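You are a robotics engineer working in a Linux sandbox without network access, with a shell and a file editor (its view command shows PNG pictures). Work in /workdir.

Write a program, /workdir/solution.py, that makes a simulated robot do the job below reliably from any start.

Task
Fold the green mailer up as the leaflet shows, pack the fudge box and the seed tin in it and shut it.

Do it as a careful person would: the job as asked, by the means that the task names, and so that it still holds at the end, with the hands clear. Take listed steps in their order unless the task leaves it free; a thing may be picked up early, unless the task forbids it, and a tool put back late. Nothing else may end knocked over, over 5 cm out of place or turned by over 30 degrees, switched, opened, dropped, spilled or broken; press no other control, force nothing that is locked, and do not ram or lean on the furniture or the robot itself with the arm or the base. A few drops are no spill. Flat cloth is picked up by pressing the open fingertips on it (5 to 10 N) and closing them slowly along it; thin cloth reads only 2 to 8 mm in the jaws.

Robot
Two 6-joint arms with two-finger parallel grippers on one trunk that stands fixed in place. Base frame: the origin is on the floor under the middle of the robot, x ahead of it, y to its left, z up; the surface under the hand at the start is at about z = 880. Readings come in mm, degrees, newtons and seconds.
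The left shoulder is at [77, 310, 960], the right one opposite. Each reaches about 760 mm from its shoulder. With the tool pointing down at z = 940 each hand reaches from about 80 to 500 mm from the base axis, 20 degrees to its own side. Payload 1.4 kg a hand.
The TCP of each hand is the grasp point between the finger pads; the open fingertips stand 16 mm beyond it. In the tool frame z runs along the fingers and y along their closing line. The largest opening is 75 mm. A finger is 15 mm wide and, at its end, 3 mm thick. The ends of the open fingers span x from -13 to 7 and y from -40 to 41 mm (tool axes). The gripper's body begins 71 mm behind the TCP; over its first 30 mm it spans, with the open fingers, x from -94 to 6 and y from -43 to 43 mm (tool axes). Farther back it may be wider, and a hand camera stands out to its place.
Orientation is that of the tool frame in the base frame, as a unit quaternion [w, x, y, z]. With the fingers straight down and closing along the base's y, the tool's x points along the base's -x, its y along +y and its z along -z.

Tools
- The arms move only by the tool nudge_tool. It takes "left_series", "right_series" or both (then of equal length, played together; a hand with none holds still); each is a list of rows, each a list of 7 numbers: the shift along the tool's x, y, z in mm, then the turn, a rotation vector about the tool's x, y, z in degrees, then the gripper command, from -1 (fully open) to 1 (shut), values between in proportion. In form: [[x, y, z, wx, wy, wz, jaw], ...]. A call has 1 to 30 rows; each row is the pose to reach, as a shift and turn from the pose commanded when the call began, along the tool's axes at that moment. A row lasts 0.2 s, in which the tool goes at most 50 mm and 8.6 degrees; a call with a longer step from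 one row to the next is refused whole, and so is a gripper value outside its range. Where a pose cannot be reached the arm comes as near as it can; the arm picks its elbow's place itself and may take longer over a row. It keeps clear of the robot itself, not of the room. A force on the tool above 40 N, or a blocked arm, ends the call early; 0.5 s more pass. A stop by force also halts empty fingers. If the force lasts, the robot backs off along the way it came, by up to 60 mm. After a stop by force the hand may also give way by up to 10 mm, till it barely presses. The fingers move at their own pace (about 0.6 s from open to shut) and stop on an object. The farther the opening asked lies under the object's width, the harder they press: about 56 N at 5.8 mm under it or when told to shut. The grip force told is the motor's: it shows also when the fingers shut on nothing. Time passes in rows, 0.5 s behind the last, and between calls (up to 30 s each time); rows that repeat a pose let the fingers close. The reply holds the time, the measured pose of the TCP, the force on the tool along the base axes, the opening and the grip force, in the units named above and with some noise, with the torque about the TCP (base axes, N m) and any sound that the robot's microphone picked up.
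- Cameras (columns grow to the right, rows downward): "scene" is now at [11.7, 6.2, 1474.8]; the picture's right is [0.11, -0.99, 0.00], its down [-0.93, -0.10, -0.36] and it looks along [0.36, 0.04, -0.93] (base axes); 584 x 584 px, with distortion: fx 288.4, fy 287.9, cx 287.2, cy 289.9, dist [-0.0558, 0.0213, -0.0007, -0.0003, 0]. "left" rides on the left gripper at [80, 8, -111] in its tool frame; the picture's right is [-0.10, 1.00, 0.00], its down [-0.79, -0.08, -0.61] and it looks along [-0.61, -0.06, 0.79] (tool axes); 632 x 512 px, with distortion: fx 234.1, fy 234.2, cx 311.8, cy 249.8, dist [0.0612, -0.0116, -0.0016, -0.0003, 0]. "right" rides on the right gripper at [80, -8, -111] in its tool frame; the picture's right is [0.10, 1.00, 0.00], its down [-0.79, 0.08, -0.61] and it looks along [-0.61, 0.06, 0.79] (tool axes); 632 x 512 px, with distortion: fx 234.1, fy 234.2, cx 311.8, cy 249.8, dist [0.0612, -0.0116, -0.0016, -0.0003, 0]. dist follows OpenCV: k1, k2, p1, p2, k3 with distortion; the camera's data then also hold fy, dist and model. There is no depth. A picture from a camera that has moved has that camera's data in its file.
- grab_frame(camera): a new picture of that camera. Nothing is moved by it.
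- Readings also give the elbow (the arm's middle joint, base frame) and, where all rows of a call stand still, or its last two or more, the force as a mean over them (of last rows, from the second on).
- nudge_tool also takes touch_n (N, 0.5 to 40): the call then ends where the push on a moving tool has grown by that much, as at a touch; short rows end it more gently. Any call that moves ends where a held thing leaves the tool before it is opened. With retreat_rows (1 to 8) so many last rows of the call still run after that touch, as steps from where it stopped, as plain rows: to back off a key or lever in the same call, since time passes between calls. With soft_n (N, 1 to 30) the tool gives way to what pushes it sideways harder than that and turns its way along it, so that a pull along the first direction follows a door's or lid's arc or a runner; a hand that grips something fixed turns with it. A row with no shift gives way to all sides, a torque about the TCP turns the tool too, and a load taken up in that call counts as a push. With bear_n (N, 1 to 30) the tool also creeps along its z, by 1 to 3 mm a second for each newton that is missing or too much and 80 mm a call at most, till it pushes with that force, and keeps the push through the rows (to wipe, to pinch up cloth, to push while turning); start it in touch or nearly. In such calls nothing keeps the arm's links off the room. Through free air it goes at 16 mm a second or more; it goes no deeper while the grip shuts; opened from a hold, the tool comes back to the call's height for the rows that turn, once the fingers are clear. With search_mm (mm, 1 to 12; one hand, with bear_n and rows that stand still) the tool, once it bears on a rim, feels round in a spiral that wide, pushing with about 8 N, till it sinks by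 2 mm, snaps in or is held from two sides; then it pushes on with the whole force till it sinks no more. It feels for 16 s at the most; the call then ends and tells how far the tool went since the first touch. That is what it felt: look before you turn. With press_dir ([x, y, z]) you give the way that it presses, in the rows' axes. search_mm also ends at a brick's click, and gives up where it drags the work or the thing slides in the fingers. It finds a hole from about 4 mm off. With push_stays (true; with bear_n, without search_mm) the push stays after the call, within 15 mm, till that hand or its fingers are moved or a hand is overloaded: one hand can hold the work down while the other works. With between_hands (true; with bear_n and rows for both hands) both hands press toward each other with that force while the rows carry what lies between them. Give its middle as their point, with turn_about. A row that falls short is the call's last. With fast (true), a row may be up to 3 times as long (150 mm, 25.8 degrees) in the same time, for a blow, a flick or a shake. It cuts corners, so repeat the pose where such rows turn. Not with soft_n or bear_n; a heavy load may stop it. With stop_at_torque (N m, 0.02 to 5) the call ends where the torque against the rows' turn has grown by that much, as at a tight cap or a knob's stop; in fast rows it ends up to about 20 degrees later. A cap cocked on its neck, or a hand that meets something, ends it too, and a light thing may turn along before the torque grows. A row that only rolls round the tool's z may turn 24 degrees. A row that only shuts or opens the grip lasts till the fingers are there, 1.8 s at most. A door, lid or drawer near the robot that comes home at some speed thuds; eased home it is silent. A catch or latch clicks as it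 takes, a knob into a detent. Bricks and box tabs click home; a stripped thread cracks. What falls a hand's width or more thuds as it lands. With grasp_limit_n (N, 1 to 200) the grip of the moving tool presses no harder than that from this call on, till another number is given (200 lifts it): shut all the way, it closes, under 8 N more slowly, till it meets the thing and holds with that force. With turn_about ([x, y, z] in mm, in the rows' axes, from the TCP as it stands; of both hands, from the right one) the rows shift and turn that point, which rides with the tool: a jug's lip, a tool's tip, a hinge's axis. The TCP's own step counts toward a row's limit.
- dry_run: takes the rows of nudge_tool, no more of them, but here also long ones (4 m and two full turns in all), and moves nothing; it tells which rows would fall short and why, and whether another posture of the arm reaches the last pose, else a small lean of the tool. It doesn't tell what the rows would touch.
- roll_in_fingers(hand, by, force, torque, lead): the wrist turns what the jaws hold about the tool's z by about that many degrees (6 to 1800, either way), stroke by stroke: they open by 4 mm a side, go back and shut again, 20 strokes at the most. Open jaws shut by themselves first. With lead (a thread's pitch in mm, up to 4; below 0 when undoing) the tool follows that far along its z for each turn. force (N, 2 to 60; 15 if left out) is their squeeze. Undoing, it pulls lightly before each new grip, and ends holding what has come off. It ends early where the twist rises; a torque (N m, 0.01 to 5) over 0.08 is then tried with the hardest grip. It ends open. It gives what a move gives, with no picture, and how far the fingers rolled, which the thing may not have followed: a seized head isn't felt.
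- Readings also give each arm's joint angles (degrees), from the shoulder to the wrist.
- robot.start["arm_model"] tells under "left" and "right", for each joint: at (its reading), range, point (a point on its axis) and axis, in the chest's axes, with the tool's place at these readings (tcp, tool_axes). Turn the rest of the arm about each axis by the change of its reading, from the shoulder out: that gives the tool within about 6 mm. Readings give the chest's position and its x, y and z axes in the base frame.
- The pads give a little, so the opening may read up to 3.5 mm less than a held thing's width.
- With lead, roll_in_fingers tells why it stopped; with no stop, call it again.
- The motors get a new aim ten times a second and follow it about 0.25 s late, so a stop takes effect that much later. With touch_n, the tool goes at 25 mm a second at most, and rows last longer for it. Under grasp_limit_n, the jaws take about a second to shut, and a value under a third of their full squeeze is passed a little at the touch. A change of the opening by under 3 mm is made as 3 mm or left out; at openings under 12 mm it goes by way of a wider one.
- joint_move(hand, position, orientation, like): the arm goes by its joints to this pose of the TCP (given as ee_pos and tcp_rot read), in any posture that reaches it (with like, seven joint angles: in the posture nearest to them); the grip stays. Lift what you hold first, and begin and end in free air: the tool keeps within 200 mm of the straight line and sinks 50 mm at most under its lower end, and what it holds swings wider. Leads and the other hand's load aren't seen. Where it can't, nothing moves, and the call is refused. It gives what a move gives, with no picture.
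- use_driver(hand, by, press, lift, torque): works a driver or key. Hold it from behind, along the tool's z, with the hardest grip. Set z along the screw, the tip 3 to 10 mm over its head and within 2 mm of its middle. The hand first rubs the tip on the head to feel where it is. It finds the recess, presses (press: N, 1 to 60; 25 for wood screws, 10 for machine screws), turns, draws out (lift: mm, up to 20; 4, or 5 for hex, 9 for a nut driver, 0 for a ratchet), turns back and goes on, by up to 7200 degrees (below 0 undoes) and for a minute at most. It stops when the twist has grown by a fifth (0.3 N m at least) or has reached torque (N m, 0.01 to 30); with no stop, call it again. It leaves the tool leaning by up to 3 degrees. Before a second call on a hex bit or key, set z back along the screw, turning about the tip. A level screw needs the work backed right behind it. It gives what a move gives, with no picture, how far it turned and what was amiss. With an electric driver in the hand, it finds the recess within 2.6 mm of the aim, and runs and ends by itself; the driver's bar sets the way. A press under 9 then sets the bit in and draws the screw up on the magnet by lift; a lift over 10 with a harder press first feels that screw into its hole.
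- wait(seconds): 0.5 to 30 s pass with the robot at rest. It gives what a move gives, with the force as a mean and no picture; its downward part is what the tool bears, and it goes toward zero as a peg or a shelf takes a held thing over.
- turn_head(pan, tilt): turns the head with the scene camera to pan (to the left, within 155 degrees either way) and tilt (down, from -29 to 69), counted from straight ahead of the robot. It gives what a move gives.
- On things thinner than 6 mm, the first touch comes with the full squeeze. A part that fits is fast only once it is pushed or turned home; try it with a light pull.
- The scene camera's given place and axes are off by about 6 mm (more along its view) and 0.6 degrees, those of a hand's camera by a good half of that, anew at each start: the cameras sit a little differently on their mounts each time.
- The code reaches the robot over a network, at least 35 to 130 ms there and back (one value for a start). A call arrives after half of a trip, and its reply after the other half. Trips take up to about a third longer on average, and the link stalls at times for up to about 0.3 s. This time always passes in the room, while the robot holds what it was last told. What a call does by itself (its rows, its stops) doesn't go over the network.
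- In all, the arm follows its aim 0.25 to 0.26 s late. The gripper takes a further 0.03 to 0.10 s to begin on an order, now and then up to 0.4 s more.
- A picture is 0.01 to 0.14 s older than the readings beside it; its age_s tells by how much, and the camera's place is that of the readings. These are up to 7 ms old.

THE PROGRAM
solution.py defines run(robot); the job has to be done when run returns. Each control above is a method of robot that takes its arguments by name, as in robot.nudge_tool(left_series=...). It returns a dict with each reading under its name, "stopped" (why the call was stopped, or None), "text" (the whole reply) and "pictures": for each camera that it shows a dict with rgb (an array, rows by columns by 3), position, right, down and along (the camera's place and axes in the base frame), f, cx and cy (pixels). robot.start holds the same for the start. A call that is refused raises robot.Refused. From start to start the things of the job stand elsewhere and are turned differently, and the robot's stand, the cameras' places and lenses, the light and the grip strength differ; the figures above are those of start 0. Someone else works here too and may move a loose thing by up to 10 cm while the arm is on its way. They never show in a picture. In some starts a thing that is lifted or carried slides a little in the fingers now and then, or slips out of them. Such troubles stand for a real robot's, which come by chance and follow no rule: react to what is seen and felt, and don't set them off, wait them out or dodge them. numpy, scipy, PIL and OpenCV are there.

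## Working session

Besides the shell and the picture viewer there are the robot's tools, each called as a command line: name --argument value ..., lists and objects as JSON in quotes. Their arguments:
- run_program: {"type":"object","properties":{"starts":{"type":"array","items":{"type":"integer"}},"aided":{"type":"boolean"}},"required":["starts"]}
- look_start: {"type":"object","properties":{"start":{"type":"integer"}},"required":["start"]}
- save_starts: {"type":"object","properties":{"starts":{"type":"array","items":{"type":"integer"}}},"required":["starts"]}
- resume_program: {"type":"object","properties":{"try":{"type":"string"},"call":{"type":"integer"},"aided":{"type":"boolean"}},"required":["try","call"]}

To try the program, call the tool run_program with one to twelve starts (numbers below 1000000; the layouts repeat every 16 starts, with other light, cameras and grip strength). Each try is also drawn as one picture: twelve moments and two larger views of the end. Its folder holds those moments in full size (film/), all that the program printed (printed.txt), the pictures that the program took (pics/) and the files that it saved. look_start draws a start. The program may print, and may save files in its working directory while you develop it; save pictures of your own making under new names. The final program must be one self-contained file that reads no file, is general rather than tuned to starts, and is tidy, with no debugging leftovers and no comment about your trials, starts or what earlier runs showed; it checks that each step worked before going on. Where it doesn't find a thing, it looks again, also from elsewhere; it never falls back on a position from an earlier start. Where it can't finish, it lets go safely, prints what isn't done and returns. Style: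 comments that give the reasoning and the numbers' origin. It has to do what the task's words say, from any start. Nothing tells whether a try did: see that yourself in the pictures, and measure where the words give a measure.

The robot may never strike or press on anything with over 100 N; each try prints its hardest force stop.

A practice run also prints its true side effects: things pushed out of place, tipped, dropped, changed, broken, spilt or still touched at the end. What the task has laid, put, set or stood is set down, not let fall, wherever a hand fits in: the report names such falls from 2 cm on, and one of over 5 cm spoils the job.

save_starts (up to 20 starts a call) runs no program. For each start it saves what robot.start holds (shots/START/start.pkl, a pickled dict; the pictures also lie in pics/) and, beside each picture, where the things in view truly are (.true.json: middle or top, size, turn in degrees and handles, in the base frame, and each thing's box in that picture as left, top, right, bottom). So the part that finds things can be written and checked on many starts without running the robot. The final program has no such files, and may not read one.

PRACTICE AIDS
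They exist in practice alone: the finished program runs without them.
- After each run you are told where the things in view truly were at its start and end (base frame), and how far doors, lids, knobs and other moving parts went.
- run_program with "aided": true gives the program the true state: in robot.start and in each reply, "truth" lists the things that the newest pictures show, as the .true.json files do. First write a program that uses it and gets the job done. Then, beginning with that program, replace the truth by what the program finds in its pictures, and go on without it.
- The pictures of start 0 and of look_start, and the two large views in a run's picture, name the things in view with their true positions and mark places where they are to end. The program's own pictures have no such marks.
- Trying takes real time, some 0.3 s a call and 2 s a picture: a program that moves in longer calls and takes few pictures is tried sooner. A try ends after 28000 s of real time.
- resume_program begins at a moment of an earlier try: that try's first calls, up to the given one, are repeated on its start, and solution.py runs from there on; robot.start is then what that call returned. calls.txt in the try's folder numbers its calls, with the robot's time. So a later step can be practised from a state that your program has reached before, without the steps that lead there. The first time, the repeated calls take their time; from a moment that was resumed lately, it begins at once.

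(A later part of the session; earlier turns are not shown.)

```bash
cd /workdir; cat src/e_motion.py
```

```text
# ------------------------------------------------------------------------------------ motion

def plan_route(arm, first, last, room):
    """Rows of joint angles from first to last that keep the hand's balls 28 mm from everything,
    or less near the two ends. room gives each ball's clearance for rows of angles."""
    lever = np.array([7, 7, 6, 5, 3.5, 2.5])  # mm that a degree of each joint moves the hand
    at_first, at_last = room(np.array([first, last]))

    def trace(via, step):
        corners = np.vstack([first, via, last])
        way = np.cumsum(np.r_[0, np.linalg.norm(np.diff(corners, axis=0) * lever, axis=1) + 1e-6])
        along = np.linspace(0, way[-1], int(way[-1] / step) + 3)
        return np.column_stack([np.interp(along, way, q) for q in corners.T]), along

    def judge(via):
        angles, along = trace(via, 22)
        gain = 0.2 * along[:, None]
        wanted = np.minimum(28, np.minimum(at_first + gain, at_last + gain[::-1]))
        short = np.maximum(wanted - room(angles), 0).max(1)
        return along[-1] + 2 * (short**2).sum(), short.max(), via

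    # Three corners are shaken at random: now as detours of the tool, now as small changes.
    rng = np.random.default_rng(0)
    ends = arm.chain([first, last])[0]
    cost, short, via = judge(first + np.outer([.2, .5, .8], last - first))
    for k in range(1200):
        if short < 4 and (k == 0 or k > 330):
            break
        if k % 400 < 120:
            shares = np.sort(rng.choice([0, .25, .5, .75, 1], 3))
            detours = rng.uniform([-130, -60, 0], [40, 60, 150]) * rng.random((3, 1))
            trial = [arm.solve(shift(d) @ between(*ends, s))[0] for s, d in zip(shares, detours)]
        else:
            corners = np.vstack([first, via, last])
            straighter = ((corners[:-2] + corners[2:]) / 2 - via) * rng.random(6)
            shake = rng.normal(size=6) * rng.choice([12, 35, 90]) / lever
            trial = via + (shake if k % 2 else straighter) * rng.choice([0, .5, 1], size=(3, 1))
        cost, short, via = min((cost, short, via), judge(np.clip(trial, arm.LOW + 4, arm.HIGH - 4)),
                               key=lambda verdict: verdict[0])
    if short > 18:
        raise Trouble(f'there is no free way for the {arm.name} hand')
    return trace(via, 4)[0]


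class Body:
    """The robot: moves its two arms round the mailer and takes its pictures."""

    def __init__(self, robot):
        self.robot, self.reply = robot, robot.start
        self.left, self.right = self.arms = [Arm(name, robot.start) for name in ('left', 'right')]
        self.scene_error = np.eye(4)
        # Until it is found, only the height counts: that of an ordinary table.
        self.box = Box(level(400, 150, 740, -90), {})

    def other(self, arm):
        return self.right if arm is self.left else self.left

    def width(self, arm):
        return self.reply[arm.name + '_width']

    def upward_force(self, arm):
        return self.reply[arm.name + '_force'][2]

    def lag(self, arm):
        """How far the fingertips stand off their aim; in free air the height is good to 1 mm."""
        return apply(arm.true_pose(arm.read(self.reply)), TIP * Z) - apply(arm.aim.pose, TIP * Z)

    def picture(self, camera):
        return View(self.robot.grab_frame(camera=camera)['pictures'][camera])

    def view(self, arm=None):
        """A picture of an arm's camera or of the scene camera, from where that truly is."""
        view = self.picture(arm.name if arm else 'scene')
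        view.pose = arm.true_camera(view.pose) if arm else view.pose @ self.scene_error
        return view

    def ease(self, stance):
        """The least room that the aims of a stance (by arm) leave: degrees to a joint's limit, or
        mm to the robot itself, or from the table to all of the hand behind the fingers."""
        rooms, balls = [], {arm: (np.zeros((1, 3)), 0) for arm in self.arms}
        for arm, aim in stance.items():
            angles, margin = arm.angles_for(aim)
            (centres,), radii = arm.balls(angles, aim.gap)
            balls[arm] = centres, radii
            rooms += [margin - 5, (centres[:, 2] - radii)[8:].min() - self.box.pose[2, 3]]
        return min(rooms + [self_clearance(*balls[arm], balls[self.other(arm)]).min()
                            for arm in stance])

    def choose(self, options, stances, least=-5, ample=10):
        """The first option whose stances leave ample room, or else the one that leaves most. The
        room may be a little below 0, because the balls are about 5 mm bigger than the hand."""
        best, most = None, least
        for option in options:
            room = np.inf
            for stance in stances(option):
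                room = min(room, self.ease(stance))
                if room <= most:
                    break
            else:
                best, most = option, room
                if most > ample:
                    break
        if best is None:
            raise Trouble('it is out of reach')
        return best

    def play(self, rows, **options):
        """Send rows of aims (by arm); the shorter series holds its last aim."""
        count = max(map(len, rows.values()))
        rows = {arm: aims + aims[-1:] * (count - len(aims)) for arm, aims in rows.items()}
        commands = {arm: [arm.command_for(aim) for aim in aims] for arm, aims in rows.items()}
        for first in range(0, count, 30):
            part = range(first, min(first + 30, count))
            self.reply = self.robot.nudge_tool(**options, **{
                arm.name + '_series': [[*to_six(inv(arm.command) @ commands[arm][k]).tolist(),
                                        float(1 - 2 * rows[arm][k].gap / OPEN)] for k in part]
                for arm in rows})
            for arm in rows:
                arm.aim, arm.command = rows[arm][part[-1]], commands[arm][part[-1]]
            if self.reply['stopped'] or 'out of reach' in self.reply['text']:
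                # The robot now counts its rows from where the hands have got to.
                for arm in rows:
                    arm.command, arm.adrift = arm.read(self.reply), True
                    arm.aim = Aim(arm.true_pose(arm.command), arm.aim.gap)
                # Jaws that slide along a panel look to the robot as if they had lost it.
                slid = re.search(r'row (\d+) .*held thing left', self.reply['text'])
                if not slid:
                    raise Trouble(self.reply['stopped'] or 'a hand fell short of its aim')
                done = first + int(slid[1]) - 1
                return self.move({arm: aims[done:] for arm, aims in rows.items()}, **options)

    def move(self, ways, step=20, swing=7, hold=0, **options):
        """Take each arm straight through its aims, by at most step mm and swing degrees in a row
        (0.2 s), and stay for hold rows. An aim's opening is asked for all the way to it."""
        rows = {arm: [] for arm in ways}
        for arm, aims in ways.items():
            for last, aim in zip([arm.aim] + aims, aims):
                span = apart(arm.command_for(last), arm.command_for(aim))
                count = int((span / [step, swing]).max()) + 1
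                rows[arm] += [Aim(between(last.pose, aim.pose, share), aim.gap,
                                  last.force + share * (aim.force - last.force))
                              for share in np.arange(1, count + 1) / count]
        count = max(map(len, rows.values())) + hold
        self.play({arm: aims + aims[-1:] * (count - len(aims)) for arm, aims in rows.items()},
                  **options)

    def travel(self, arm, goal, load=()):
        """Take a hand through free air to a goal. load: balls that cover what it carries."""
        cloud = cKDTree(self.box.cloud()[::3])
        other = self.other(arm)
        (others,), other_radii = other.balls(other.solve(other.aim.pose)[0], other.aim.gap)
        gap = max(self.width(arm), goal.gap)

        def room(angles):
            centres, radii = arm.balls(angles, gap, load)
            # Besides the mailer: the goods on the table (30 mm high), and the room to the right
            # of the table and behind the work, where the counter and the leaflet stand.
            to_things = np.min([cloud.query(centres, distance_upper_bound=90)[0],
                                centres[..., 2] - self.box.pose[2, 3] - 30,
                                to_block(centres, [-999, -999, 0], [999, -470, 960]),
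                                to_block(centres, [680, -999, 0], [999, 999, 1000])], axis=0)
            to_self = self_clearance(centres, radii, (others[::2], other_radii[::2]))
            return np.minimum(to_things - radii, to_self + 13)

        arm.command_for(goal)  # raises if it is out of reach
        poses = arm.chain(plan_route(arm, arm.solve(arm.aim.pose)[0], arm.solve(goal.pose)[0],
                                     room))[0]
        # Fast rows of up to 70 mm and 17 degrees, with a soft start and end.
        way = np.cumsum([0] + [(apart(*pair) / [70, 17]).max() for pair in zip(poses, poses[1:])])
        time = np.linspace(0, 1, int(way[-1] * 1.25) + 3)[1:-1]
        stations = way[-1] * (0.55 * time + 0.45 * (1 - np.cos(np.pi * time)) / 2)
        rows = [Aim(poses[k], goal.gap) for k in np.searchsorted(way, stations)]
        self.play({arm: rows + [goal] * 2}, fast=True)
        if arm.adrift:
            # Only this call takes a pose outright, so it brings the two commands together again.
            x, y, z, w = Rotation.from_matrix(arm.command[:3, :3]).as_quat().tolist()
            self.reply = self.robot.joint_move(
                hand=arm.name, position=arm.command[:3, 3].tolist(), orientation=[w, x, y, z],
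                like=self.reply[arm.name + '_joint angles'])
            arm.adrift = False

    def release(self, arm, gap=38):
        """Stop pressing, open the jaws and draw the hand back along its fingers."""
        loose = Aim(arm.aim.pose, max(gap, arm.aim.gap))
        back, up = self.choose([(60, 5), (45, 25), (20, 50), (0, 5)],
                               lambda way: [{arm: loose.withdrawn(*way)}])
        self.move({arm: [loose] * 3 + [loose.withdrawn(back, up)]}, step=25, grasp_limit_n=200)
```

```bash
cd /workdir; sed -n 1,450p src/f_job.py
```

```text
# --------------------------------------------------------------------------------------- job

class Packer(Body):
    """The job. Every step begins and ends with both hands free."""

    def __init__(self, robot):
        super().__init__(robot)
        # The folds as last seen, and as they spring back to if the action in hand fails. self.box
        # has them as they should be by now.
        self.seen, self.sprung = {}, {}
        self.table = None

    # ----------------------------------------------------------------------- looking and checking

    def aim(self, *arguments, **options):
        return self.box.aim(*arguments, **options)

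    def fold(self, name):
        return self.box.folds.get(name, 0)

    def expect(self, folds):
        self.box = self.box.bent(folds)

    def look(self):
        views = [self.view()] + [self.view(arm) for arm in self.arms]
        guesses = [self.box.folds, self.seen, {**self.box.folds, **self.sprung}]
        guesses = [folds for k, folds in enumerate(guesses) if folds not in guesses[:k]]
        self.box = track(views, self.box, guesses)
        self.seen = self.box.folds

    def approach(self, stand_offs):
        """Travel to aims near the mailer (by arm, as functions, since the mailer may be moved
        meanwhile) and look, until the hands stand where they should."""
        for _ in range(3):
            for arm, aim in stand_offs.items():
                self.travel(arm, aim())
            self.look()
            if all(apart(arm.aim.pose, aim().pose)[0] < 15 for arm, aim in stand_offs.items()):
                return
        raise Trouble('the mailer does not lie still')

    def park(self, arm):
        """Out of the scene camera's way, beside the table's middle."""
        spot = [300, 480, 970] if arm is self.left else [270, -380, 980]
        self.travel(arm, Aim(pose(turn(V, 180), spot), OPEN))

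    def watch(self, arm):
        """Point the hand at the mailer from its side, where the camera sees walls and lid edge-on.
        Of the postures that do so, the nearest one is best."""
        site = Box(level(*self.box.pose[:3, 3], -90), {})
        postures = [leaning(*lean, azimuth) for lean in ((58, 0), (58, 30), (45, 30))
                    for azimuth in (0, -40, 190)]
        aims = [site.aim(arm, (0, 30, 50) - 235 * axes[:, 2], axes, OPEN) for axes in postures]
        aims.sort(key=lambda aim: abs(arm.solve(aim.pose)[0][5] - arm.solve(arm.aim.pose)[0][5]) // 60)
        self.travel(arm, self.choose(aims, lambda aim: [{arm: aim}]))

    def step(self, what, action, done):
        """Do an action, stand back and look, and repeat it if it has not worked."""
        for _ in range(5):
            if done():
                return
            try:
                action()
            except (Trouble, self.robot.Refused) as trouble:
                print(f'{what}: {trouble}')
                # Both stop pushing first, or the one would shove the mailer once the other is off.
                self.move({arm: [arm.aim.withdrawn(0)] for arm in self.arms})
                for arm in self.arms:
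                    self.release(arm)
            for arm in self.arms:
                self.watch(arm)
            self.look()
            self.sprung = {}
        if not done():
            raise Trouble('it did not work in five goes')

    # ------------------------------------------------------------------------------- getting ready

    def find_blank(self):
        """The flat blank by the scene camera as it is read, turning the head if need be."""
        for pan in (None, 10, 50, -30):
            if pan is not None:
                self.robot.turn_head(pan=pan, tilt=65)
            view = self.picture('scene')
            rough = search_box(view, self.box, 400, np.arange(-180, 180, 5), cell=8)[1]
            score, blank = search_box(view, rough, 20, np.arange(-4, 5), cell=3)
            if score > 0.6:
                return view, blank
        raise Trouble('the mailer is not to be seen')

    def viewpoints(self, arm):
        """Five postures like those of the work, as unlike each other as can be, from which the
        hand's camera sees a good part of the blank past the fingers."""
        rng = np.random.default_rng(0)
        site, cloud = Box(level(*self.box.pose[:3, 3], -90), {}), self.box.cloud()
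        aims = []
        for _ in range(400):
            aim = site.aim(arm, rng.uniform([-40, -90, 75], [200, 90, 150]),
                           leaning(*rng.uniform([0, -15, -200], [60, 40, 20])), OPEN)
            x, y, z = apply(inv(aim.pose @ arm.mount), cloud).T
            visible = (np.abs(x) < 1.25 * z) & (y > -z) & (y < 0.4 * np.abs(x) - 0.1 * z)
            if visible.mean() > 0.45 and self.ease({arm: aim}) > 20:
                aims.append(aim)
        if len(aims) < 5:
            raise Trouble(f'the mailer lies out of reach of the {arm.name} hand')
        angles = np.array([arm.solve(aim.pose)[0] for aim in aims])
        angles /= angles.std(0)
        chosen = [np.linalg.norm(angles - angles.mean(0), axis=1).argmin()]
        while len(chosen) < 5:
            chosen.append(np.linalg.norm(angles[:, None] - angles[chosen], axis=2).min(1).argmax())
        return [aims[k] for k in sorted(chosen, key=lambda k: angles[k, 5])]

    def get_ready(self):
        """Calibrate arms and cameras on the flat blank, which must lie still meanwhile."""
        for arm in self.arms:
            self.park(arm)
        _, blank = self.find_blank()
        for _ in range(3):
            self.box, shots = blank, {arm: [] for arm in self.arms}
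            for arm in self.arms:
                for aim in self.viewpoints(arm):
                    self.travel(arm, aim)
                    shots[arm].append(self.picture(arm.name))
                self.park(arm)
            scene, blank = self.find_blank()
            if (apart(blank.pose, self.box.pose) < [6, 2.5]).all():
                break
        else:
            raise Trouble('the mailer does not lie still')
        self.box = calibrate(shots, blank)
        for arm in self.arms:
            arm.aim = Aim(arm.true_pose(arm.command), OPEN)
        read = scene.pose
        fit_box([scene], self.box, (0, 0, 0), {}, (6, 0.6), (14, 10, 6, 4, 3, 3))
        self.scene_error = inv(read) @ scene.pose
        self.table = Table(scene, self.box)

    # ---------------------------------------------------------------------------- moving the mailer

    def pinch(self, arm, grip):
        """Close the open jaws on card; empty they would read 0, on one layer they read 2."""
        self.move({arm: [grip.opened(arm.aim.gap), grip.opened(0)]}, step=25, hold=2)
        if self.width(arm) < 0.8:
            raise Trouble(f'the {arm.name} hand has missed the card')

    def feel_table(self, arm, aim):
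        """How far below an aim the fingertip meets the table. It is felt for in small steps,
        because along its fingers the arm is stiff (up to 8 N per mm)."""
        felt = []
        for drop in range(-4, 17, 2):
            self.move({arm: [aim.moved(shift(-drop * Z))]})
            felt.append(np.array([self.lag(arm)[2], self.upward_force(arm)]))
            if (felt[-1] - np.min(felt, axis=0) > [1.8, 6]).any():
                return drop - felt[-1][0]
        raise Trouble(f'the {arm.name} hand does not meet the table')

    def free_way(self, x, y):
        """Poses through which the mailer can be slid, without meeting anything or leaving the
        table, to as near x, y as can be, with the lid pointing away from the robot."""
        start = self.box.pose
        cloud = Box(np.eye(4), self.box.folds).cloud()
        cloud = cloud[cloud[:, 2] < 50]  # the rest passes over the goods
        handle = shift([75, -68, 0])  # where it is held

        def room(at):
            return self.table.room(apply(at, cloud))

        def passable(way):
            return all(room(between(A @ handle, B @ handle, share) @ inv(handle)) >= needed
                       for A, B in zip([start] + way, way) for share in np.arange(0.1, 1.05, 0.1))

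        needed = min(room(start) - 2, 4)
        changes = product(range(-50, 51, 10), range(-40, 141, 10), range(-20, 21, 5))
        # A mm toward or away from the robot, or a degree, costs more reach than a mm sideways.
        for dx, dy, angle in sorted(changes, key=lambda d: np.linalg.norm(np.multiply(d, (2.5, 1, 12)))):
            site = level(x + dx, y + dy, start[2, 3], angle - 90)
            sideways_first = pose(site[:3, :3], [start[0, 3], *site[1:3, 3]])
            for way in ([site], [sideways_first, site]):
                if room(site) > 9 and passable(way):
                    return way
        raise Trouble('there is no room on the table')

    def push_blank(self):
        """Nearer than x = 220 the shoulder plate keeps the hands from the blank's front edge. So
        push the side that is farther out by its edge, till that half of the front is clear."""
        def shortfall(arm):
            return 226 - apply(self.box.pose, (-85 * arm.side, -131, 0))[0]

        def at_edge(posture, travel, drop=0, force=0):
            return self.aim(arm, (205, travel - 68, 2 - drop), leaning(*posture), 0, force * V)

        arm = min(self.arms, key=shortfall)
        for _ in range(4):
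            if shortfall(arm) < 7:
                return
            # At these leans the wrist stands over the fingertip, which slides without jamming.
            how = self.choose([(14, 0, 180), (-14, 0, 0), (0, -14, 90)],
                              lambda how: [{arm: at_edge(how, -9, -45)}])
            self.approach({arm: lambda: at_edge(how, -9, -45)})
            drop = self.feel_table(arm, at_edge(how, -9))
            self.move({arm: [at_edge(how, -9, drop - 3), at_edge(how, -9, drop - 1.2)]}, hold=1)
            # The blank turns as it goes, so the front moves only 0.6 times as far as the finger.
            travel = min(shortfall(arm) / 0.6, 45)
            self.move({arm: [at_edge(how, travel, drop - 1.2, 1.5)]}, step=8, hold=1)
            self.move({arm: [at_edge(how, travel - 12, -5), at_edge(how, travel - 12, -45)]})
            self.look()

    def hold_front(self, arm, way=()):
        """Pinch the front wall, slide the mailer through the poses of a way and hold it down.
        Returns the aim of that grip."""
        def grip(box, option):
            point = apply(folded('base', box.folds), (option[0], -68, 30))
            return box.aim(arm, point, leaning(option[1], 3, option[2]))

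        boxes = [Box(at, {}) for at in way]
        option = self.choose(product((75, 35), (28, 40, 15), (180, 0)),
                             lambda option: [{arm: grip(box, option)} for box in [self.box] + boxes])
        self.approach({arm: lambda: grip(self.box, option).withdrawn(66).opened(40)})
        self.pinch(arm, grip(self.box, option))
        self.expect({'base': 0})
        if way:
            self.box = Box(way[-1], self.box.folds)
            self.move({arm: [grip(box, option).moved(shift(2 * Z)) for box in boxes]},
                      step=16, swing=5)
        self.move({arm: [grip(self.box, option).pressing(-6 * Z)]})
        return grip(self.box, option)

    def slide(self, x, y):
        """Bring the mailer to a workplace, unless it lies there already."""
        way = self.free_way(x, y)
        if (apart(self.box.pose, way[-1]) > [15, 5]).any():
            self.hold_front(self.right, way)
            self.release(self.right)
            self.expect({'base': self.seen.get('base', 0)})

    def tilted(self, arm, grip, roll, pitch):
        """A grip turned so that it rolls the mailer over the base's edge on this hand's side.
        The weight hangs behind a grip on the front wall; pitch bends that wall to bear it."""
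        motion = about([-108 * arm.side, 0, 0], V, -roll * arm.side) @ about([0, -66.5, 1.5], U, pitch)
        return grip.moved(shift(Z) @ self.box.pose @ motion @ inv(self.box.pose))

    def push(self, arm, name, folds, point, axes, force=0):
        """The aim of shut fingers behind a point of a panel, with the creases at these angles."""
        frame = folded(name, {**self.box.folds, **folds})
        return self.aim(arm, apply(frame, (*point, CARD / 2 - 7)), axes, 0, force * frame[:3, 2])

    # ---------------------------------------------------------------------------- front and back

    def on_one_finger(self, arm, point, side, gap, posture, pitch, force):
        """The aim that stands the near (side 1) or far (-1) finger on a point."""
        lean, azimuth, yaw = posture
        jaws = turn(Z, yaw) @ turn(U, pitch)
        # The finger is 15 mm wide, so it stands on a corner when it leans.
        return self.aim(arm, point + side * gap / 2 * jaws[:, 1] + 7 * sind(lean) * Z,
                        jaws @ leaning(lean, 0, azimuth), gap, force)

    def raise_front(self):
        """No finger gets under flat card, but a pad pressed against the cut edge lifts it by
        friction. That is too weak for the front crease, 65 mm away, and enough for the back one,
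        198 mm away. So the other hand holds the back wall down while all before it is lifted. The
        bend that stays keeps the edge in the air, and the finger takes it again, lower down. Now
        the holding hand steps over onto the base, and the front wall can be pushed over."""
        def on_arc(how, angle, force=10, off=0, drop=0, hinge=-66.5):
            arm, u, posture, pitch, _ = how
            # From 40 degrees on, the edge slides up the pad and the tip gets behind the wall.
            radius = np.interp(angle, [40, 80], [131 + hinge, 53])
            point = np.array([u, hinge - radius * cosd(angle) - off, radius * sind(angle) - drop])
            toward = np.array([0, sind(max(angle, 90)), cosd(max(angle, 90))])
            # Yawed by 3 degrees, the finger meets the edge with its lowest corner.
            return self.on_one_finger(
                arm, point, 1, np.interp(angle, [33, 68], [OPEN, 22]), (*posture, 3),
                np.interp(angle, [50, 150], [pitch, 25]), force * toward)

        def hold(how, pitch, gap=46, against=0):
            # Nearly in line with the push, or that would spin the blank round the holding finger.
            arm, u, *_, (lean, yaw) = how
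            point = [40 - u, 86, CARD - 1.5] - gap * (pitch > 0) * turn(Z, yaw) @ V
            return self.on_one_finger(self.other(arm), point, np.sign(pitch), gap, (lean, 180, yaw),
                                      pitch, (0, -against, -22))

        def stances(how):
            pairs = [((36,), 8), ((68, 7), 3), ((155,), 3), ((0, 0, 8, 3), -12, 0, 2),
                     ((33, 10, 0, 0, 66.5), -5, 0)]
            return [{how[0]: on_arc(how, *at), self.other(how[0]): hold(how, *held)}
                    for at, *held in pairs]

        def check_edge():
            # Without the card before it, the finger would run some 30 mm past its aim.
            if self.lag(arm) @ self.box.pose[:3, 1] > 23:
                raise Trouble('the finger has slipped off the edge')

        flat = self.fold('front') < 13
        if flat:
            self.push_blank()
        how = self.choose([(arm, u, posture, pitch, held) for pitch, posture, u, arm, held in product(
            (6, 14), [(28, 180), (40, 180), (45, 180), (14, 0)], (40, 85), self.arms[::-1],
            product((40, 45), (0, -10, 20)))], stances)
        arm, holder = how[0], self.other(how[0])
        stand, start = ((-5, 0), 0) if flat else ((8, 46), self.fold('front') - 10)
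        # Bent by 33 degrees, the back crease keeps about 5, which hold the edge 17 mm up.
        top = 33 - np.clip(self.fold('back') - 2, 0, 10)
        self.approach({holder: lambda: hold(how, *stand).withdrawn(0, 45),
                       arm: lambda: on_arc(how, start, 0, off=8, drop=-45)})
        self.move({holder: [hold(how, *stand).withdrawn(0, 3), hold(how, *stand)]})
        # The card is 3 mm thick, so the finger must come along the table, which it feels for.
        drop = self.feel_table(arm, on_arc(how, 0, 0, off=8)) if flat else 0
        self.move({arm: [on_arc(how, start, 0, 8, drop), on_arc(how, start, 0, -4, drop)]}, step=8)
        if flat:
            self.move({arm: [on_arc(how, 0, drop=drop + 0.5)], holder: [hold(how, *stand, 4)]},
                      step=12, hold=1)
            check_edge()
            # A corner under the shoulder beam (x < 160) cannot rise: both hands slide it out.
            nearest = self.box.cloud()[:, 0].min()
            if nearest < 162:
                self.box = self.box.slid(0, (175 - nearest) / self.box.pose[0, 1], 0)
                self.move({arm: [on_arc(how, 0, drop=drop)], holder: [hold(how, *stand)]}, step=5)
                raise Trouble('the blank lay too near and had to be slid out first')
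            # Friction holds the pad up on the edge with some 6 N. Beyond that it is on the table.
            for depth in np.arange(2, 10, 1.5):
                if self.upward_force(arm) < 8:
                    self.move({arm: [on_arc(how, 0, drop=drop + depth)]})
            self.expect({'base': 8, 'back': 8})
            self.move({arm: [on_arc(how, angle, drop=drop, hinge=66.5)
                             for angle in (0.5, 1.5, *np.linspace(3, top, 11))]}, hold=6)
            self.move({arm: [on_arc(how, *at, hinge=66.5) for at in ((22, 7), (12, 3), (10, 0, 9))]
                       + [on_arc(how, 3, 0, 8, drop), on_arc(how, 3, 0, -4, drop)]})
            self.move({arm: [on_arc(how, 3, drop=drop)]}, step=12)
            check_edge()
            self.move({holder: [hold(how, -12, gap, 2) for gap in (0, 15, 30, 46)]}, hold=1)
            self.move({holder: [hold(how, 8, against=2)]}, swing=5)
        # Folded far over, the wall presses its ears on the side panels, which bends them back.
        self.expect({'front': 85, 'left front ear': -16, 'right front ear': -16})
        if start < 38:
            self.move({arm: [on_arc(how, angle, np.interp(angle, [35, 55], [10, 7]), drop=drop)
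                             for angle in np.arange(start + 3, 42, 5)]})
        self.move({arm: [on_arc(how, angle, np.interp(angle, [110, 155], [7, 11]))
                         for angle in np.linspace(max(start, 40), 140, 13)[1:]],
                   holder: [hold(how, 3)]}, step=14)
        # The push now runs along the stiff fingers, so the last degrees are taken one by one.
        for angle in (145, 150, 155):
            if self.upward_force(arm) < 17:
                self.move({arm: [on_arc(how, angle, 11)]})
        self.move({arm: [arm.aim]}, hold=12)
        self.move({arm: [on_arc(how, angle, 0) for angle in (140, 120, 100, 85, 70)]
                   + [on_arc(how, 70, 0, drop=-40)]}, step=25)
        self.move({holder: [hold(how, 3).withdrawn(0, 50)]})

    def raise_back(self, held_at, top, hold):
        """The right hand presses on the mailer held_at mm from its middle, so that the bend in the
        back crease lifts the lid off the table. One left finger goes under it from the side, swings
        lid and back wall over to the angle top and stays there for hold rows."""
        left, right = self.left, self.right

        def under_lid(angle, force=1.5, u=90, lid=None):
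            # The pad lies only 25 degrees off the lid, or it would wedge the wing up instead. The
            # hand rolls with the lid, which keeps the other finger off it.
            axes = (turn(Z, angle / 9 - 30) @ turn(V, -25) @ turn(U, 0.62 * angle)
                    @ np.column_stack([-V, Z, -U]))
            # The lid's own crease gives by about a tenth of the wall's angle.
            frame = folded('lid', {'back': angle, 'lid': angle / 10 if lid is None else lid})
            point = apply(frame, (u, 222, -np.interp(angle, [0, 30], [-5, 3])))
            return self.aim(left, point + OPEN / 2 * axes[:, 1], axes, OPEN, force * frame[:3, 2])

        def press():
            # 24 N hold some 10 N sideways by friction.
            return self.aim(right, (held_at, -32, CARD + 2), leaning(30, 0, -110), 0, -24 * Z)

        self.slide(360, 130)
        start, rest = max(self.fold('back') - 12, 0), top / 2
        self.approach({right: lambda: press().withdrawn(0, 75),
                       left: lambda: under_lid(start, 0, 180).withdrawn(0, 35)})
        self.expect({'base': 0, 'back': rest, 'lid': 2, 'left wing': 15})
        self.move({right: [press().withdrawn(0, 4), press()]}, step=25)
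        self.move({left: [under_lid(start, 0, 175), under_lid(start, 0)]
                   + [under_lid(angle) for angle in np.linspace(start, top, 9)[1:]]},
                  step=25, hold=hold)
        back = [under_lid(angle, 0, lid=2) for angle in np.linspace(top, rest - 10, 5)[1:]]
        self.move({left: back + [back[-1].withdrawn(90)]}, step=30)
        self.move({right: [press().withdrawn(0, 75)]}, step=30)

    # ------------------------------------------------------------------------------ ears and sides

    def ears_in(self, arm):
        return min(self.fold(f'{arm.name} {wall} ear') for wall in ('back', 'front')) > 62

    def fold_ears(self, arm):
        """Sweep the two ears on this hand's side in to 165 degrees, which leaves about 85."""
        # The mailer lies nearer the left arm, so the wrists need different postures.
        postures = {self.left: [(30, 22, -15), (35, 0, -15)],
                    self.right: [(45, 25, 150), (40, 0, 195)]}[arm]
        back_axes, front_axes = (leaning(*posture) for posture in postures)
        self.approach({arm: lambda: self.aim(arm, (215, 30, 65), back_axes)})
        for wall, sign, axes in (('back', 1, back_axes), ('front', -1, front_axes)):
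            def behind(angle, force=0, radius=50):
                name = f'right {wall} ear'
                return self.push(arm, name, {name: angle}, (105 + radius, 86 * sign), axes, force)

            start = min(self.fold(f'{arm.name} {wall} ear'), 0) - 16
            self.expect({f'{arm.name} {wall} ear': 85})
            self.move({arm: [behind(start, radius=88), behind(start)]
                       + [behind(angle, 1 + angle / 160) for angle in range(5, 166, 20)]},
                      step=45, swing=8, hold=7)
            self.move({arm: [behind(angle) for angle in (135, 105, 75)]
                       + [self.aim(arm, (190, -20, 45), front_axes)]}, step=45, swing=8)

    def fold_left_ears(self):
        self.hold_front(self.right, self.free_way(390, 130))
        self.fold_ears(self.left)
        self.release(self.right)

    def fold_right_ears(self):
        self.hold_front(self.left)
        self.fold_ears(self.right)
        self.release(self.left)

    def at_side(self, arm, u, z, lean, gap=0, force=(0, 0)):
        """An aim in the cross-section of a side wall, with the jaws closing in that plane. The
        gripper's body points toward the lid, so it is tilted away from it."""
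        return self.aim(arm, (u, -20, z), turn(V, lean) @ leaning(0, 18, -90), gap,
                        (force[0], 0, force[1]))

    def astride_side(self, arm, inner, outer, force=(0, 0)):
        """The same, given by the places (u, z) of the two fingertips."""
        du, dz = np.subtract(outer, inner)
        return self.at_side(arm, *np.add(inner, outer) / 2, np.degrees(np.arctan2(-dz, du)),
                            np.hypot(du, dz), force)

    def raise_side(self, arm, grip, roll, pitch, height):
        """The other hand tips the mailer by its grip; a finger goes under the side at this height
        and stands it up, and the jaws take it between them."""
        holder = self.other(arm)
        names = [f'{arm.name} {name}' for name in SIDE]
        if self.fold(names[2]) > 40:
            # Rolled before but not locked, it stands like a hook, which the open jaws go round.
            self.approach({arm: lambda: self.astride_side(arm, (106, 96), (144, 32)).withdrawn(50)})
            self.move({arm: [self.astride_side(arm, (106, 96), (144, 32))]})
            self.expect({names[0]: 88})
        else:
            self.approach({arm: lambda: self.at_side(arm, 268, height + 35, 52)})
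            self.move({arm: [self.at_side(arm, 265, height, 52)],
                       holder: [self.tilted(holder, grip, roll, pitch)]}, step=30, hold=1)
            self.move({arm: [self.at_side(arm, 222, height, 52)]})
            arc = [self.at_side(arm, 108.4 + 112 * cosd(angle) + 4 * sind(angle),
                                1.5 + 112 * sind(angle) - 4 * cosd(angle),
                                52 - max(angle - 70, 0) / 4, force=(-sind(angle), cosd(angle)))
                   for angle in (12 + height / 3, 28, 42, 56, 70, 85, 98)]
            self.expect(dict(zip(names, (90, 28, 15))))
            self.sprung = dict(zip(names, (50, 10, 10)))
            self.move({arm: arc, holder: [self.tilted(holder, grip, 0, pitch).pressing(-8 * Z)]},
                      step=30)
```

```bash
cd /workdir; sed -n 450,802p src/f_job.py
```

```text
                      step=30)
        self.move({arm: [self.astride_side(arm, (73, 100), (118, 56), (-1.5, -1))],
                   holder: [self.tilted(holder, grip, 0, -pitch / 10).pressing(-5 * Z)]}, step=12)

    def roll_over(self, arm):
        """The outer finger backs the wall, the inner one rolls its top over the ears. Squeezed at
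        its foot, the inner wall's tabs click into the slots of the base."""
        self.expect({f'{arm.name} {name}': angle for name, angle in (
            ('front ear', 90), ('back ear', 90), ('wall top', 81), ('inner wall', 99))})
        self.sprung = {f'{arm.name} {name}': angle for name, angle in zip(SIDE, (51, 35, 62))}
        if arm is self.right:
            self.sprung['back'] = 73
        self.expect({'front': 89.5, 'back': 89.5})
        self.move({arm: [self.astride_side(arm, (58, 76), (111, 43), (0, -2)),
                         self.astride_side(arm, (55, 58), (111, 33), (0, -2))]}, step=16)
        self.move({arm: [self.astride_side(arm, (57, 38), (111, 22), (0, -1)),
                         self.astride_side(arm, (72, 17), (111, 13))]}, step=16)
        for u in (102, 103, 104):
            self.move({arm: [self.at_side(arm, u - 3, 10, -2, 30)]}, step=16, hold=1)
            self.move({arm: [self.at_side(arm, u, 10, 0)]}, hold=3)
            # Outer wall, ear and inner wall lie within 9.5 mm once the tabs are over their slots.
            if self.width(arm) < 12:
                break
        self.move({arm: [self.at_side(arm, 105, 11, 0)] * 2
                   + [self.at_side(arm, 105, 9, 0, force=(0, -11))]}, step=6, hold=1, grasp_limit_n=7)
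        self.move({arm: [self.at_side(arm, 105, 8, 0, 30), self.at_side(arm, 105, 25, 0, 30)]},
                  step=10, hold=1, grasp_limit_n=200)

    def side_locked(self, arm):
        """Locked, the three creases add up to 270 degrees; else they spring back to about 150."""
        angles = [self.fold(f'{arm.name} {name}') for name in SIDE]
        return angles[0] > 80 and sum(angles) > 220

    def lock_right_side(self):
        """The back wall still leans out and holds its ear too high for the side to roll over it.
        So the left hand pulls it upright by the other ear."""
        left, right = self.left, self.right

        def on_ear(wall):
            frame = folded('right back ear', {'back': wall, 'right back ear': self.fold('left back ear')})
            return self.aim(left, apply(frame, (149, 110.5, CARD / 2)),
                            frame[:3, :3] @ turn(Z, -38) @ turn(U, 90))

        self.raise_side(right, self.hold_front(left), 11.5, 10, 30)
        self.release(left)
        self.approach({left: lambda: on_ear(self.fold('back')).withdrawn(55).opened(35)})
        self.pinch(left, on_ear(self.fold('back')))
        # Past upright, the wall itself would be in the way of the side's top.
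        self.move({left: [on_ear(86), on_ear(87).pressing(-6 * Z)]}, step=8, swing=5, hold=1)
        self.expect({'back': 87})
        self.look()
        self.roll_over(right)
        self.release(right)
        self.release(left, 35)

    def hold_right_side(self):
        right = self.right
        self.approach({right: lambda: self.at_side(right, 105, 25, 0, 40).withdrawn(65)})
        grip = self.at_side(right, 105, 25, 0)
        self.pinch(right, grip)
        self.move({right: [grip.pressing(-6 * Z)]})
        return grip

    def push_wing_back(self):
        """Lifting the lid has bent its left wing forward, where the rising side would catch it."""
        def before_wing(wing, lid):
            point = self.on_panel('right wing', {'right wing': wing, 'lid': lid}, 138, 195, 7)
            return self.aim(self.left, point, turn(V, 52) @ leaning(0, 18, -90))

        self.approach({self.left: lambda: before_wing(45, 0).withdrawn(60)})
        self.expect({'left wing': -5, 'lid': -4})
        # The lid's crease gives nearly as much as the wing's.
        self.move({self.left: [before_wing(45, 0), before_wing(-32, -22)]}, hold=5)
        self.move({self.left: [before_wing(-8, -8), before_wing(-8, -8).withdrawn(70)]})

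    def lock_left_side(self):
        grip = self.hold_right_side()
        if not self.ears_in(self.left):
            self.fold_ears(self.left)
        for _ in range(3):
            if self.fold('left wing') > 2:
                self.push_wing_back()
                self.watch(self.left)
                self.look()
        self.raise_side(self.left, grip, 8, 0, 6)
        self.look()
        self.roll_over(self.left)
        self.release(self.left)
        # Packing and shutting need the mailer midway between the arms.
        self.watch(self.left)
        grips = []
        for at in self.free_way(385, 55):
            self.box = Box(at, self.box.folds)
            grips.append(self.at_side(self.right, 105, 25, 0))
        self.move({self.right: [grip.moved(shift(3 * Z)) for grip in grips] + grips[-1:]},
                  step=15, swing=5, hold=1)
        self.release(self.right)

    # -------------------------------------------------------------------------------------- goods

    def find(self, name):
        """Look for a good with the scene camera: with the arms aside, and with the head turned."""
        near = level(430, -50, self.box.pose[2, 3] + BOARD + GOODS[name][2] / 2, 0)
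        for pan in (None, None, -30, 10):
            view = self.view()
            good = find_good(view, name, near, 380)
            if good is not None:
                # With wood all round, it lies on the table and not on the board.
                around = apply(good, np.insert(SQUARE * GOODS[name][:2] * [0.3, 0.9], 2, 0, axis=1))
                columns, rows = view.project(around).T
                return good @ shift(-BOARD * map_coordinates(view.wood(good[:3, 3]), [rows, columns], order=0).all() * Z)
            for arm in self.arms:
                self.park(arm)
            if pan is not None:
                self.robot.turn_head(pan=pan, tilt=65)
        raise Trouble(f'the {name} is not to be seen')

    def pack(self, name, u, squeeze):
        """Take a good by its long sides and set it down u mm to the right of the base's middle.
        There the hand must lean 28 degrees away from the open lid. If it cannot take the good at
        that slant, the good touches down with one end and swivels level in the light grip."""
        def grip(arm, slant, angle):
            foot = good @ level(0, 0, -GOODS[name][2] / 2, angle)
            return Box(foot, {}).aim(arm, (0, 0, 4), leaning(0, slant, -90), OPEN)

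        def stances(how):
            return [{how[0]: aim} for aim in (grip(*how), grip(*how).withdrawn(55, 30))]

        def place():
            return self.aim(arm, (-arm.side * u, 6, CARD + 4), leaning(0, max(how[1], 28), -90))

        def holds():
            return self.width(arm) > GOODS[name][1] - 7

        def check_grip():
            if not holds():
                raise Trouble(f'the {name} is not in the hand')

        def set_down(aim, above):
            self.move({arm: [aim.withdrawn(0, above), aim.withdrawn(0, 15), aim]}, hold=1)
            self.move({arm: [aim.opened(63)] * 2}, grasp_limit_n=200)
            self.move({arm: [aim.opened(63).withdrawn(20, 55)]}, step=30)

        self.park(self.right)
        good = self.find(name)
        for _ in range(4):
            how = self.choose(product(self.arms[::-1], (28, 40, 14, 0), (90, -90)), stances)
            arm = how[0]
            if arm is self.left:
                self.park(self.right)
            self.travel(arm, grip(*how).withdrawn(55, 30))
            before, good = good, find_good(self.view(arm), name, good, 120)
            if good is None:
                self.park(arm)
                good = self.find(name)
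                self.travel(arm, grip(*how).withdrawn(55, 30))
            if (apart(before, good) < [15, 20]).all():
                break
        else:
            raise Trouble(f'the {name} does not lie still')
        self.move({arm: [grip(*how).withdrawn(0, 30), grip(*how)]}, step=25, hold=1)
        taken = arm.aim.opened(0)
        self.move({arm: [taken]}, grasp_limit_n=squeeze)
        check_grip()
        load = [(x, 0, 12 - x * sind(how[1]), 32) for x in (-30, 0, 30)]
        try:
            self.move({arm: [taken.withdrawn(0, 35)]}, step=15)
            check_grip()
            self.travel(arm, place().withdrawn(0, 100), load)
            check_grip()
            self.look()
            set_down(place(), 90)
        finally:
            if arm.aim.gap == 0 and holds():  # something went wrong on the way: put it back
                self.travel(arm, taken.withdrawn(0, 35), load)
                set_down(taken, 30)

    def is_packed(self, name):
        """Whether the scene camera shows the good on the base, clear of walls and wings."""
        near = self.box.pose @ shift((CARD + GOODS[name][2] / 2) * Z)
        good = find_good(self.view(), name, near, 60)
        if good is None:
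            return False
        corners = np.insert(SQUARE * GOODS[name][:2] / 2, 2, 0, axis=1)
        return bool((np.abs(apply(inv(near) @ good, corners)[:, :2]) < [88, 72]).all())

    # ---------------------------------------------------------------------------------------- lid

    def on_panel(self, name, folds, u, v, inside=0):
        """A point of the blank, inside mm off the middle of the card, with these folds changed."""
        return apply(folded(name, {**self.box.folds, **folds}), (u, v, CARD / 2 + inside))

    def take_flap(self):
        """The left hand holds the lid by the tuck flap."""
        def grip():
            tilt = self.fold('back') + self.fold('lid') + self.fold('flap') - 90
            return self.aim(self.left, self.on_panel('flap', {}, 60, 286.5),
                            turn(U, tilt) @ leaning(50, 0, 0))

        self.approach({self.left: lambda: grip().withdrawn(60).opened(50)})
        self.pinch(self.left, grip())

    def fold_flap(self):
        """One left finger pushes the flap over, till the other comes down behind the lid and the
        jaws can squeeze the two together. The right hand, which holds the lid, bears the push."""
        left, right, held = self.left, self.right, self.right.aim

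        def jaws(angle, gap, force=0, radius=45):
            tilt = turn(U, self.fold('back') + self.fold('lid') - 90)
            axes = tilt @ leaning(55, 10, 0)
            finger = self.on_panel('flap', {'flap': angle}, 45, 261.5 + radius, -3)
            return self.aim(left, finger + gap / 2 * axes[:, 1], axes, gap,
                            -force * (turn(U, angle) @ tilt)[:, 1])

        self.approach({left: lambda: jaws(-20, 55, radius=100)})
        self.expect({'flap': 65})
        self.move({left: [jaws(-20, 55)]})
        for angle, gap in ((10, 55), (50, 55), (90, 55), (108, 50), (122, 40)):
            push = jaws(angle, gap, 5)
            self.move({left: [push], right: [held.pressing(-push.force * [1, 1, 0] * (angle < 90))]})
        self.move({left: [left.aim]}, hold=5)
        self.move({left: [jaws(105, 58), jaws(80, 58), jaws(55, 58), jaws(40, 58, radius=85)]})

    def fork(self, arm, u, inside, gap=62, lid=None):
        """The aim of jaws that reach over the lid's edge from the side."""
        lid = self.fold('lid') if lid is None else lid
        posture = (75, 0, 180) if arm is self.right else (55, 0, 0)
        return self.aim(arm, self.on_panel('lid', {'lid': lid}, u, 193.5, inside),
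                        turn(U, self.fold('back') + lid - 90) @ leaning(*posture), gap)

    def take_wing(self, arm):
        """The open jaws come from behind the wing and slide over the lid's edge, which wedges the
        wing in; shut, they press it flat against the lid."""
        self.approach({arm: lambda: self.fork(arm, 180, -48)})
        self.expect({arm.name + ' wing': 170})
        self.move({arm: [self.fork(arm, *at) for at in ((140, -48), (130, -10), (100, 8))]}, step=18)
        self.move({arm: [self.fork(arm, 68, 8)]}, step=12)
        self.move({arm: [self.fork(arm, 68, 2, 0)]}, hold=3)

    def leave_wing(self, arm):
        """Pressed flat for some seconds, the wing springs back to about 100 degrees."""
        self.expect({arm.name + ' wing': 100})
        self.move({arm: [self.fork(arm, *at) for at in [(68, 2)] * 3 + [(110, 8), (160, 0)]]}, step=16)

    def fold_lid_edges(self):
        left, right = self.left, self.right
        self.take_flap()
        self.take_wing(right)
        self.release(left)
        self.take_wing(left)
        self.move({left: [left.aim]}, hold=15)
        self.leave_wing(left)
        self.fold_flap()
        # A push on the upright lid would only slide the mailer. Held as it is now, the lid can be
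        # swung forward, and then keeps a slant on which a finger can bear down.
        most = self.choose((55, 50, 45, 40), lambda lid: [{right: self.fork(right, 68, 2, 0, lid)}], 0, 1)
        rest = 0.6 * most - 6
        self.move({right: [self.fork(right, 68, 2, 0, lid)
                           for lid in np.linspace(self.fold('lid'), most, 7)[1:]]}, hold=6)
        self.move({right: [self.fork(right, 68, 2, 0, lid) for lid in np.linspace(most, rest, 4)[1:]]})
        self.expect({'lid': rest})
        self.leave_wing(right)

    def lid_edges_in(self):
        return (min(self.fold('left wing'), self.fold('right wing')) > 86 and self.fold('flap') > 48
                and self.fold('lid') > 12)

    def shut(self):
        """The flap has to be bent past square to get in behind the front wall. So the left hand
        draws the lid half down, takes the corner of lid and flap between its jaws and squeezes it
        while it guides the flap in; a right finger keeps the mailer from sliding away."""
        left, right = self.left, self.right

        def jaws(pitch):
            return turn(U, pitch) @ leaning(27, 0, 180)

        def on_lid(lid, pitch, depth=40, gap=54, force=0):
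            """The far finger on the lid, depth mm from its corner."""
            off = 1.5 + depth * sind(max(pitch - lid, 0))
            point = self.on_panel('lid', {'lid': lid}, 0, 261.5 - depth, -off)
            return self.aim(left, point + gap / 2 * jaws(pitch)[:, 1], jaws(pitch), gap, -force * Z)

        def drawing(lid):
            # The pad rubs down the lid as it goes, which holds the light mailer on the table.
            return on_lid(lid, np.interp(lid, [20, 46], [20, -5]),
                          np.interp(lid, [start, 46], [6, 22]), OPEN)

        def astride(lid, flap, force=0):
            back = self.on_panel('lid', {'lid': lid}, 0, 221.5, -1.5)
            front = self.on_panel('flap', {'lid': lid, 'flap': flap}, 0, 301.5, -1.5)
            return self.aim(left, (back + front) / 2, jaws(lid + flap / 2 - 90),
                            np.linalg.norm(back - front), force * V)

        def backstop(force=0, off=0):
            return self.aim(right, (25, 71 + off, 42), leaning(50, -15, -80), 0, -force * V)

        start = min(self.fold('lid'), 45) - 7
        self.approach({left: lambda: drawing(start).withdrawn(65),
                       right: lambda: backstop(off=24).withdrawn(45)})
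        self.expect({'lid': 90, 'flap': 90})
        self.sprung = {'lid': 42, 'flap': 68}
        self.move({left: [drawing(start)], right: [backstop(off=13), backstop()]})
        self.move({left: [drawing(lid) for lid in np.linspace(start, 46, 6)[1:]]}, step=8, hold=1)
        self.move({left: [astride(56, 66)]}, step=12)
        for way, force in ([(52, 85)], 2), ([(55, 97), (57, 109)], 4), ([(66, 109)], 4), ([(73, 108)], 3):
            self.move({left: [astride(*angles, force) for angles in way], right: [backstop(force)]},
                      step=12, hold=1)
        self.move({left: [on_lid(74, 25), on_lid(77, 10), on_lid(84, 0), on_lid(90, -8, force=3),
                          on_lid(91, -8, force=10)]}, step=8, hold=6)
        self.move({left: [on_lid(90, -8).withdrawn(0, up) for up in (0, 8, 25, 60)],
                   right: [backstop(off=20), backstop(off=24).withdrawn(45)]}, step=12)

    def let_go(self):
        """Open both hands and take them away, as far as that can still be done."""
        for action, arm in product((self.release, self.park), self.arms):
            try:
                action(arm)
            except (Trouble, self.robot.Refused) as trouble:
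                print(f'The {arm.name} hand stays where it is: {trouble}.')

    def steps(self):
        """What is to be done, how, and what shows that it is done."""
        return [
            ('raise the front wall', self.raise_front, lambda: self.fold('front') > 70),
            # At first the finger would lift the base, so that is held. Then the lid sweeps over the
            # base, and holding the side panel next to it is enough.
            ('lift the lid', lambda: self.raise_back(45, 76, 0), lambda: self.fold('back') > 25),
            ('raise the back wall', lambda: self.raise_back(178, 136, 20),
             lambda: self.fold('back') > 57),
            ('fold the left ears in', self.fold_left_ears, lambda: self.ears_in(self.left)),
            ('fold the right ears in', self.fold_right_ears, lambda: self.ears_in(self.right)),
            ('lock the right side', self.lock_right_side, lambda: self.side_locked(self.right)),
            ('lock the left side', self.lock_left_side, lambda: self.side_locked(self.left)),
            # 9 N carry the light carton and leave it whole; the tin bears more.
            ('pack the fudge box', lambda: self.pack('fudge box', -34, 9),
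             lambda: self.is_packed('fudge box')),
            ('pack the seed tin', lambda: self.pack('seed tin', 38, 16),
             lambda: self.is_packed('seed tin')),
            ('fold wings and flap in', self.fold_lid_edges, self.lid_edges_in),
            ('shut the lid', self.shut, lambda: self.fold('lid') > 86 and self.fold('flap') > 80)]


def run(robot):
    packer = Packer(robot)
    steps = packer.steps()
    try:
        packer.get_ready()
        while steps:
            packer.step(*steps[0])
            steps.pop(0)
    except (Trouble, robot.Refused) as trouble:
        print(f'Stopped: {trouble}. Not done: {"; ".join(step[0] for step in steps)}.')
        packer.let_go()
```

```bash
cd /workdir; cat src/c_mailer.py
```

```text
# ------------------------------------------------------------------------------------ mailer

CARD = 2.9  # thickness


class Panel:
    """One stiff piece of the blank: the crease that joins it to its parent, and its outline."""

    def __init__(self, parent, hinge, axis, outline):
        self.parent, self.hinge, self.axis = parent, np.array([*hinge, CARD / 2]), axis
        corners = np.array(outline, np.float32)
        if cv2.contourArea(corners, oriented=True) < 0:
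            corners = corners[::-1].copy()
        rim, along = [], []
        for a, b in zip(corners, np.roll(corners, -1, axis=0)):
            length = np.linalg.norm(b - a)
            count = int(length / 6) + 1
            rim += [a + (b - a) * (k + 0.5) / count for k in range(count)]
            along += [(b - a) / length] * count
        (u0, v0), (u1, v1) = corners.min(0), corners.max(0)
        grid = [p for p in product(np.arange(u0 + 4, u1, 9), np.arange(v0 + 4, v1, 9))
                if cv2.pointPolygonTest(corners, (float(p[0]), float(p[1])), False) > 0]
        self.corners, self.rim, self.cloud = (
            np.insert(np.array(p, float), 2, CARD / 2, axis=1) for p in (corners, rim, rim + grid))
        self.along = np.insert(np.array(along, float), 2, 0, axis=1)


def die_cut():
    """The panels as they lie flat, measured in hand-camera pictures. Parents come first."""
    def whole(half):
        return half + [(-u, v) for u, v in half[::-1]]

    notch = [(4, -120.8), (9, -124.8), (11, -131)]
    panels = {
        # While the back wall is bent but little, the lid outweighs the base and tips it up.
        'base': Panel(None, (0, 66.5), -U, whole([(108.4, -66.5), (108.4, 66.5)])),
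        'front': Panel('base', (0, -66.5), -U, whole(notch + [(105, -131), (105, -66.5)])),
        'back': Panel('base', (0, 66.5), U, whole([(105, 66.5), (105, 131.5)])),
        'lid': Panel('back', (0, 131.5), U, whole([(97.3, 131.5), (97.3, 261.5)])),
        'flap': Panel('lid', (0, 261.5), U,
                      whole([(91.7, 261.5), (91.7, 301), (86, 315), (71, 322)]))}
    for side, sign in (('left', -1), ('right', 1)):
        for name, parent, outline in (
                ('front ear', 'front',
                 [(105, -129.3), (143, -126.3), (167, -112.7), (167, -69.7), (105, -69.7)]),
                ('back ear', 'back',
                 [(105, 69.7), (167, 69.7), (167, 113), (143, 126.7), (105, 129.6)]),
                ('outer wall', 'base',
                 [(108.4, -67.6), (173.4, -67.6), (173.4, 67.6), (108.4, 67.6)]),
                ('wall top', side + ' outer wall',
                 [(173.4, -63.3), (180, -63.3), (180, 63.3), (173.4, 63.3)]),
                ('inner wall', side + ' wall top',
                 [(180, -63), (243.2, -60.4), (243.2, 60.4), (180, 63)]),
                ('wing', 'lid', [(97.3, 135.3), (112, 139.7), (125.2, 149.7), (136, 162.5),
                                 (152.5, 189.5), (152.5, 236.7), (97.3, 255.6)])):
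            panels[f'{side} {name}'] = Panel(parent, (sign * outline[0][0], 0), -sign * V,
                                             [(sign * u, v) for u, v in outline])
    return panels


PANELS = die_cut()
SIDE = ('outer wall', 'wall top', 'inner wall')


def folded(name, folds):
    """The motion that takes a panel from the flat blank to where these fold angles put it."""
    if name is None:
        return np.eye(4)
    panel = PANELS[name]
    return folded(panel.parent, folds) @ about(panel.hinge, panel.axis, folds.get(name, 0))


class Box(NamedTuple):
    """The mailer's pose on the table and the angle of each crease (0: flat)."""
    pose: np.ndarray
    folds: dict

    def frames(self):
        frames = {None: self.pose}
        for name, panel in PANELS.items():
            frames[name] = frames[panel.parent] @ about(panel.hinge, panel.axis,
                                                        self.folds.get(name, 0))
        return [frames[name] for name in PANELS]

    def cloud(self):
        return np.vstack([apply(F, p.cloud) for F, p in zip(self.frames(), PANELS.values())])

    def bent(self, folds):
        return Box(self.pose, {**self.folds, **folds})

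    def slid(self, du, dv, angle):
        return Box(self.pose @ level(du, dv, 0, angle), self.folds)

    def aim(self, arm, tip, axes, gap=0, force=(0, 0, 0)):
        """An aim from the point between the fingertips, the tool's axes and a force in the box
        frame. They are written for the right hand and mirrored for the left one."""
        mirror = np.array([-arm.side, 1, 1])
        axes = mirror[:, None] * axes * [1, -arm.side, 1]
        return Aim(self.pose @ pose(axes, mirror * tip - TIP * axes[:, 2]), gap,
                   self.pose[:3, :3] @ (mirror * force))
```

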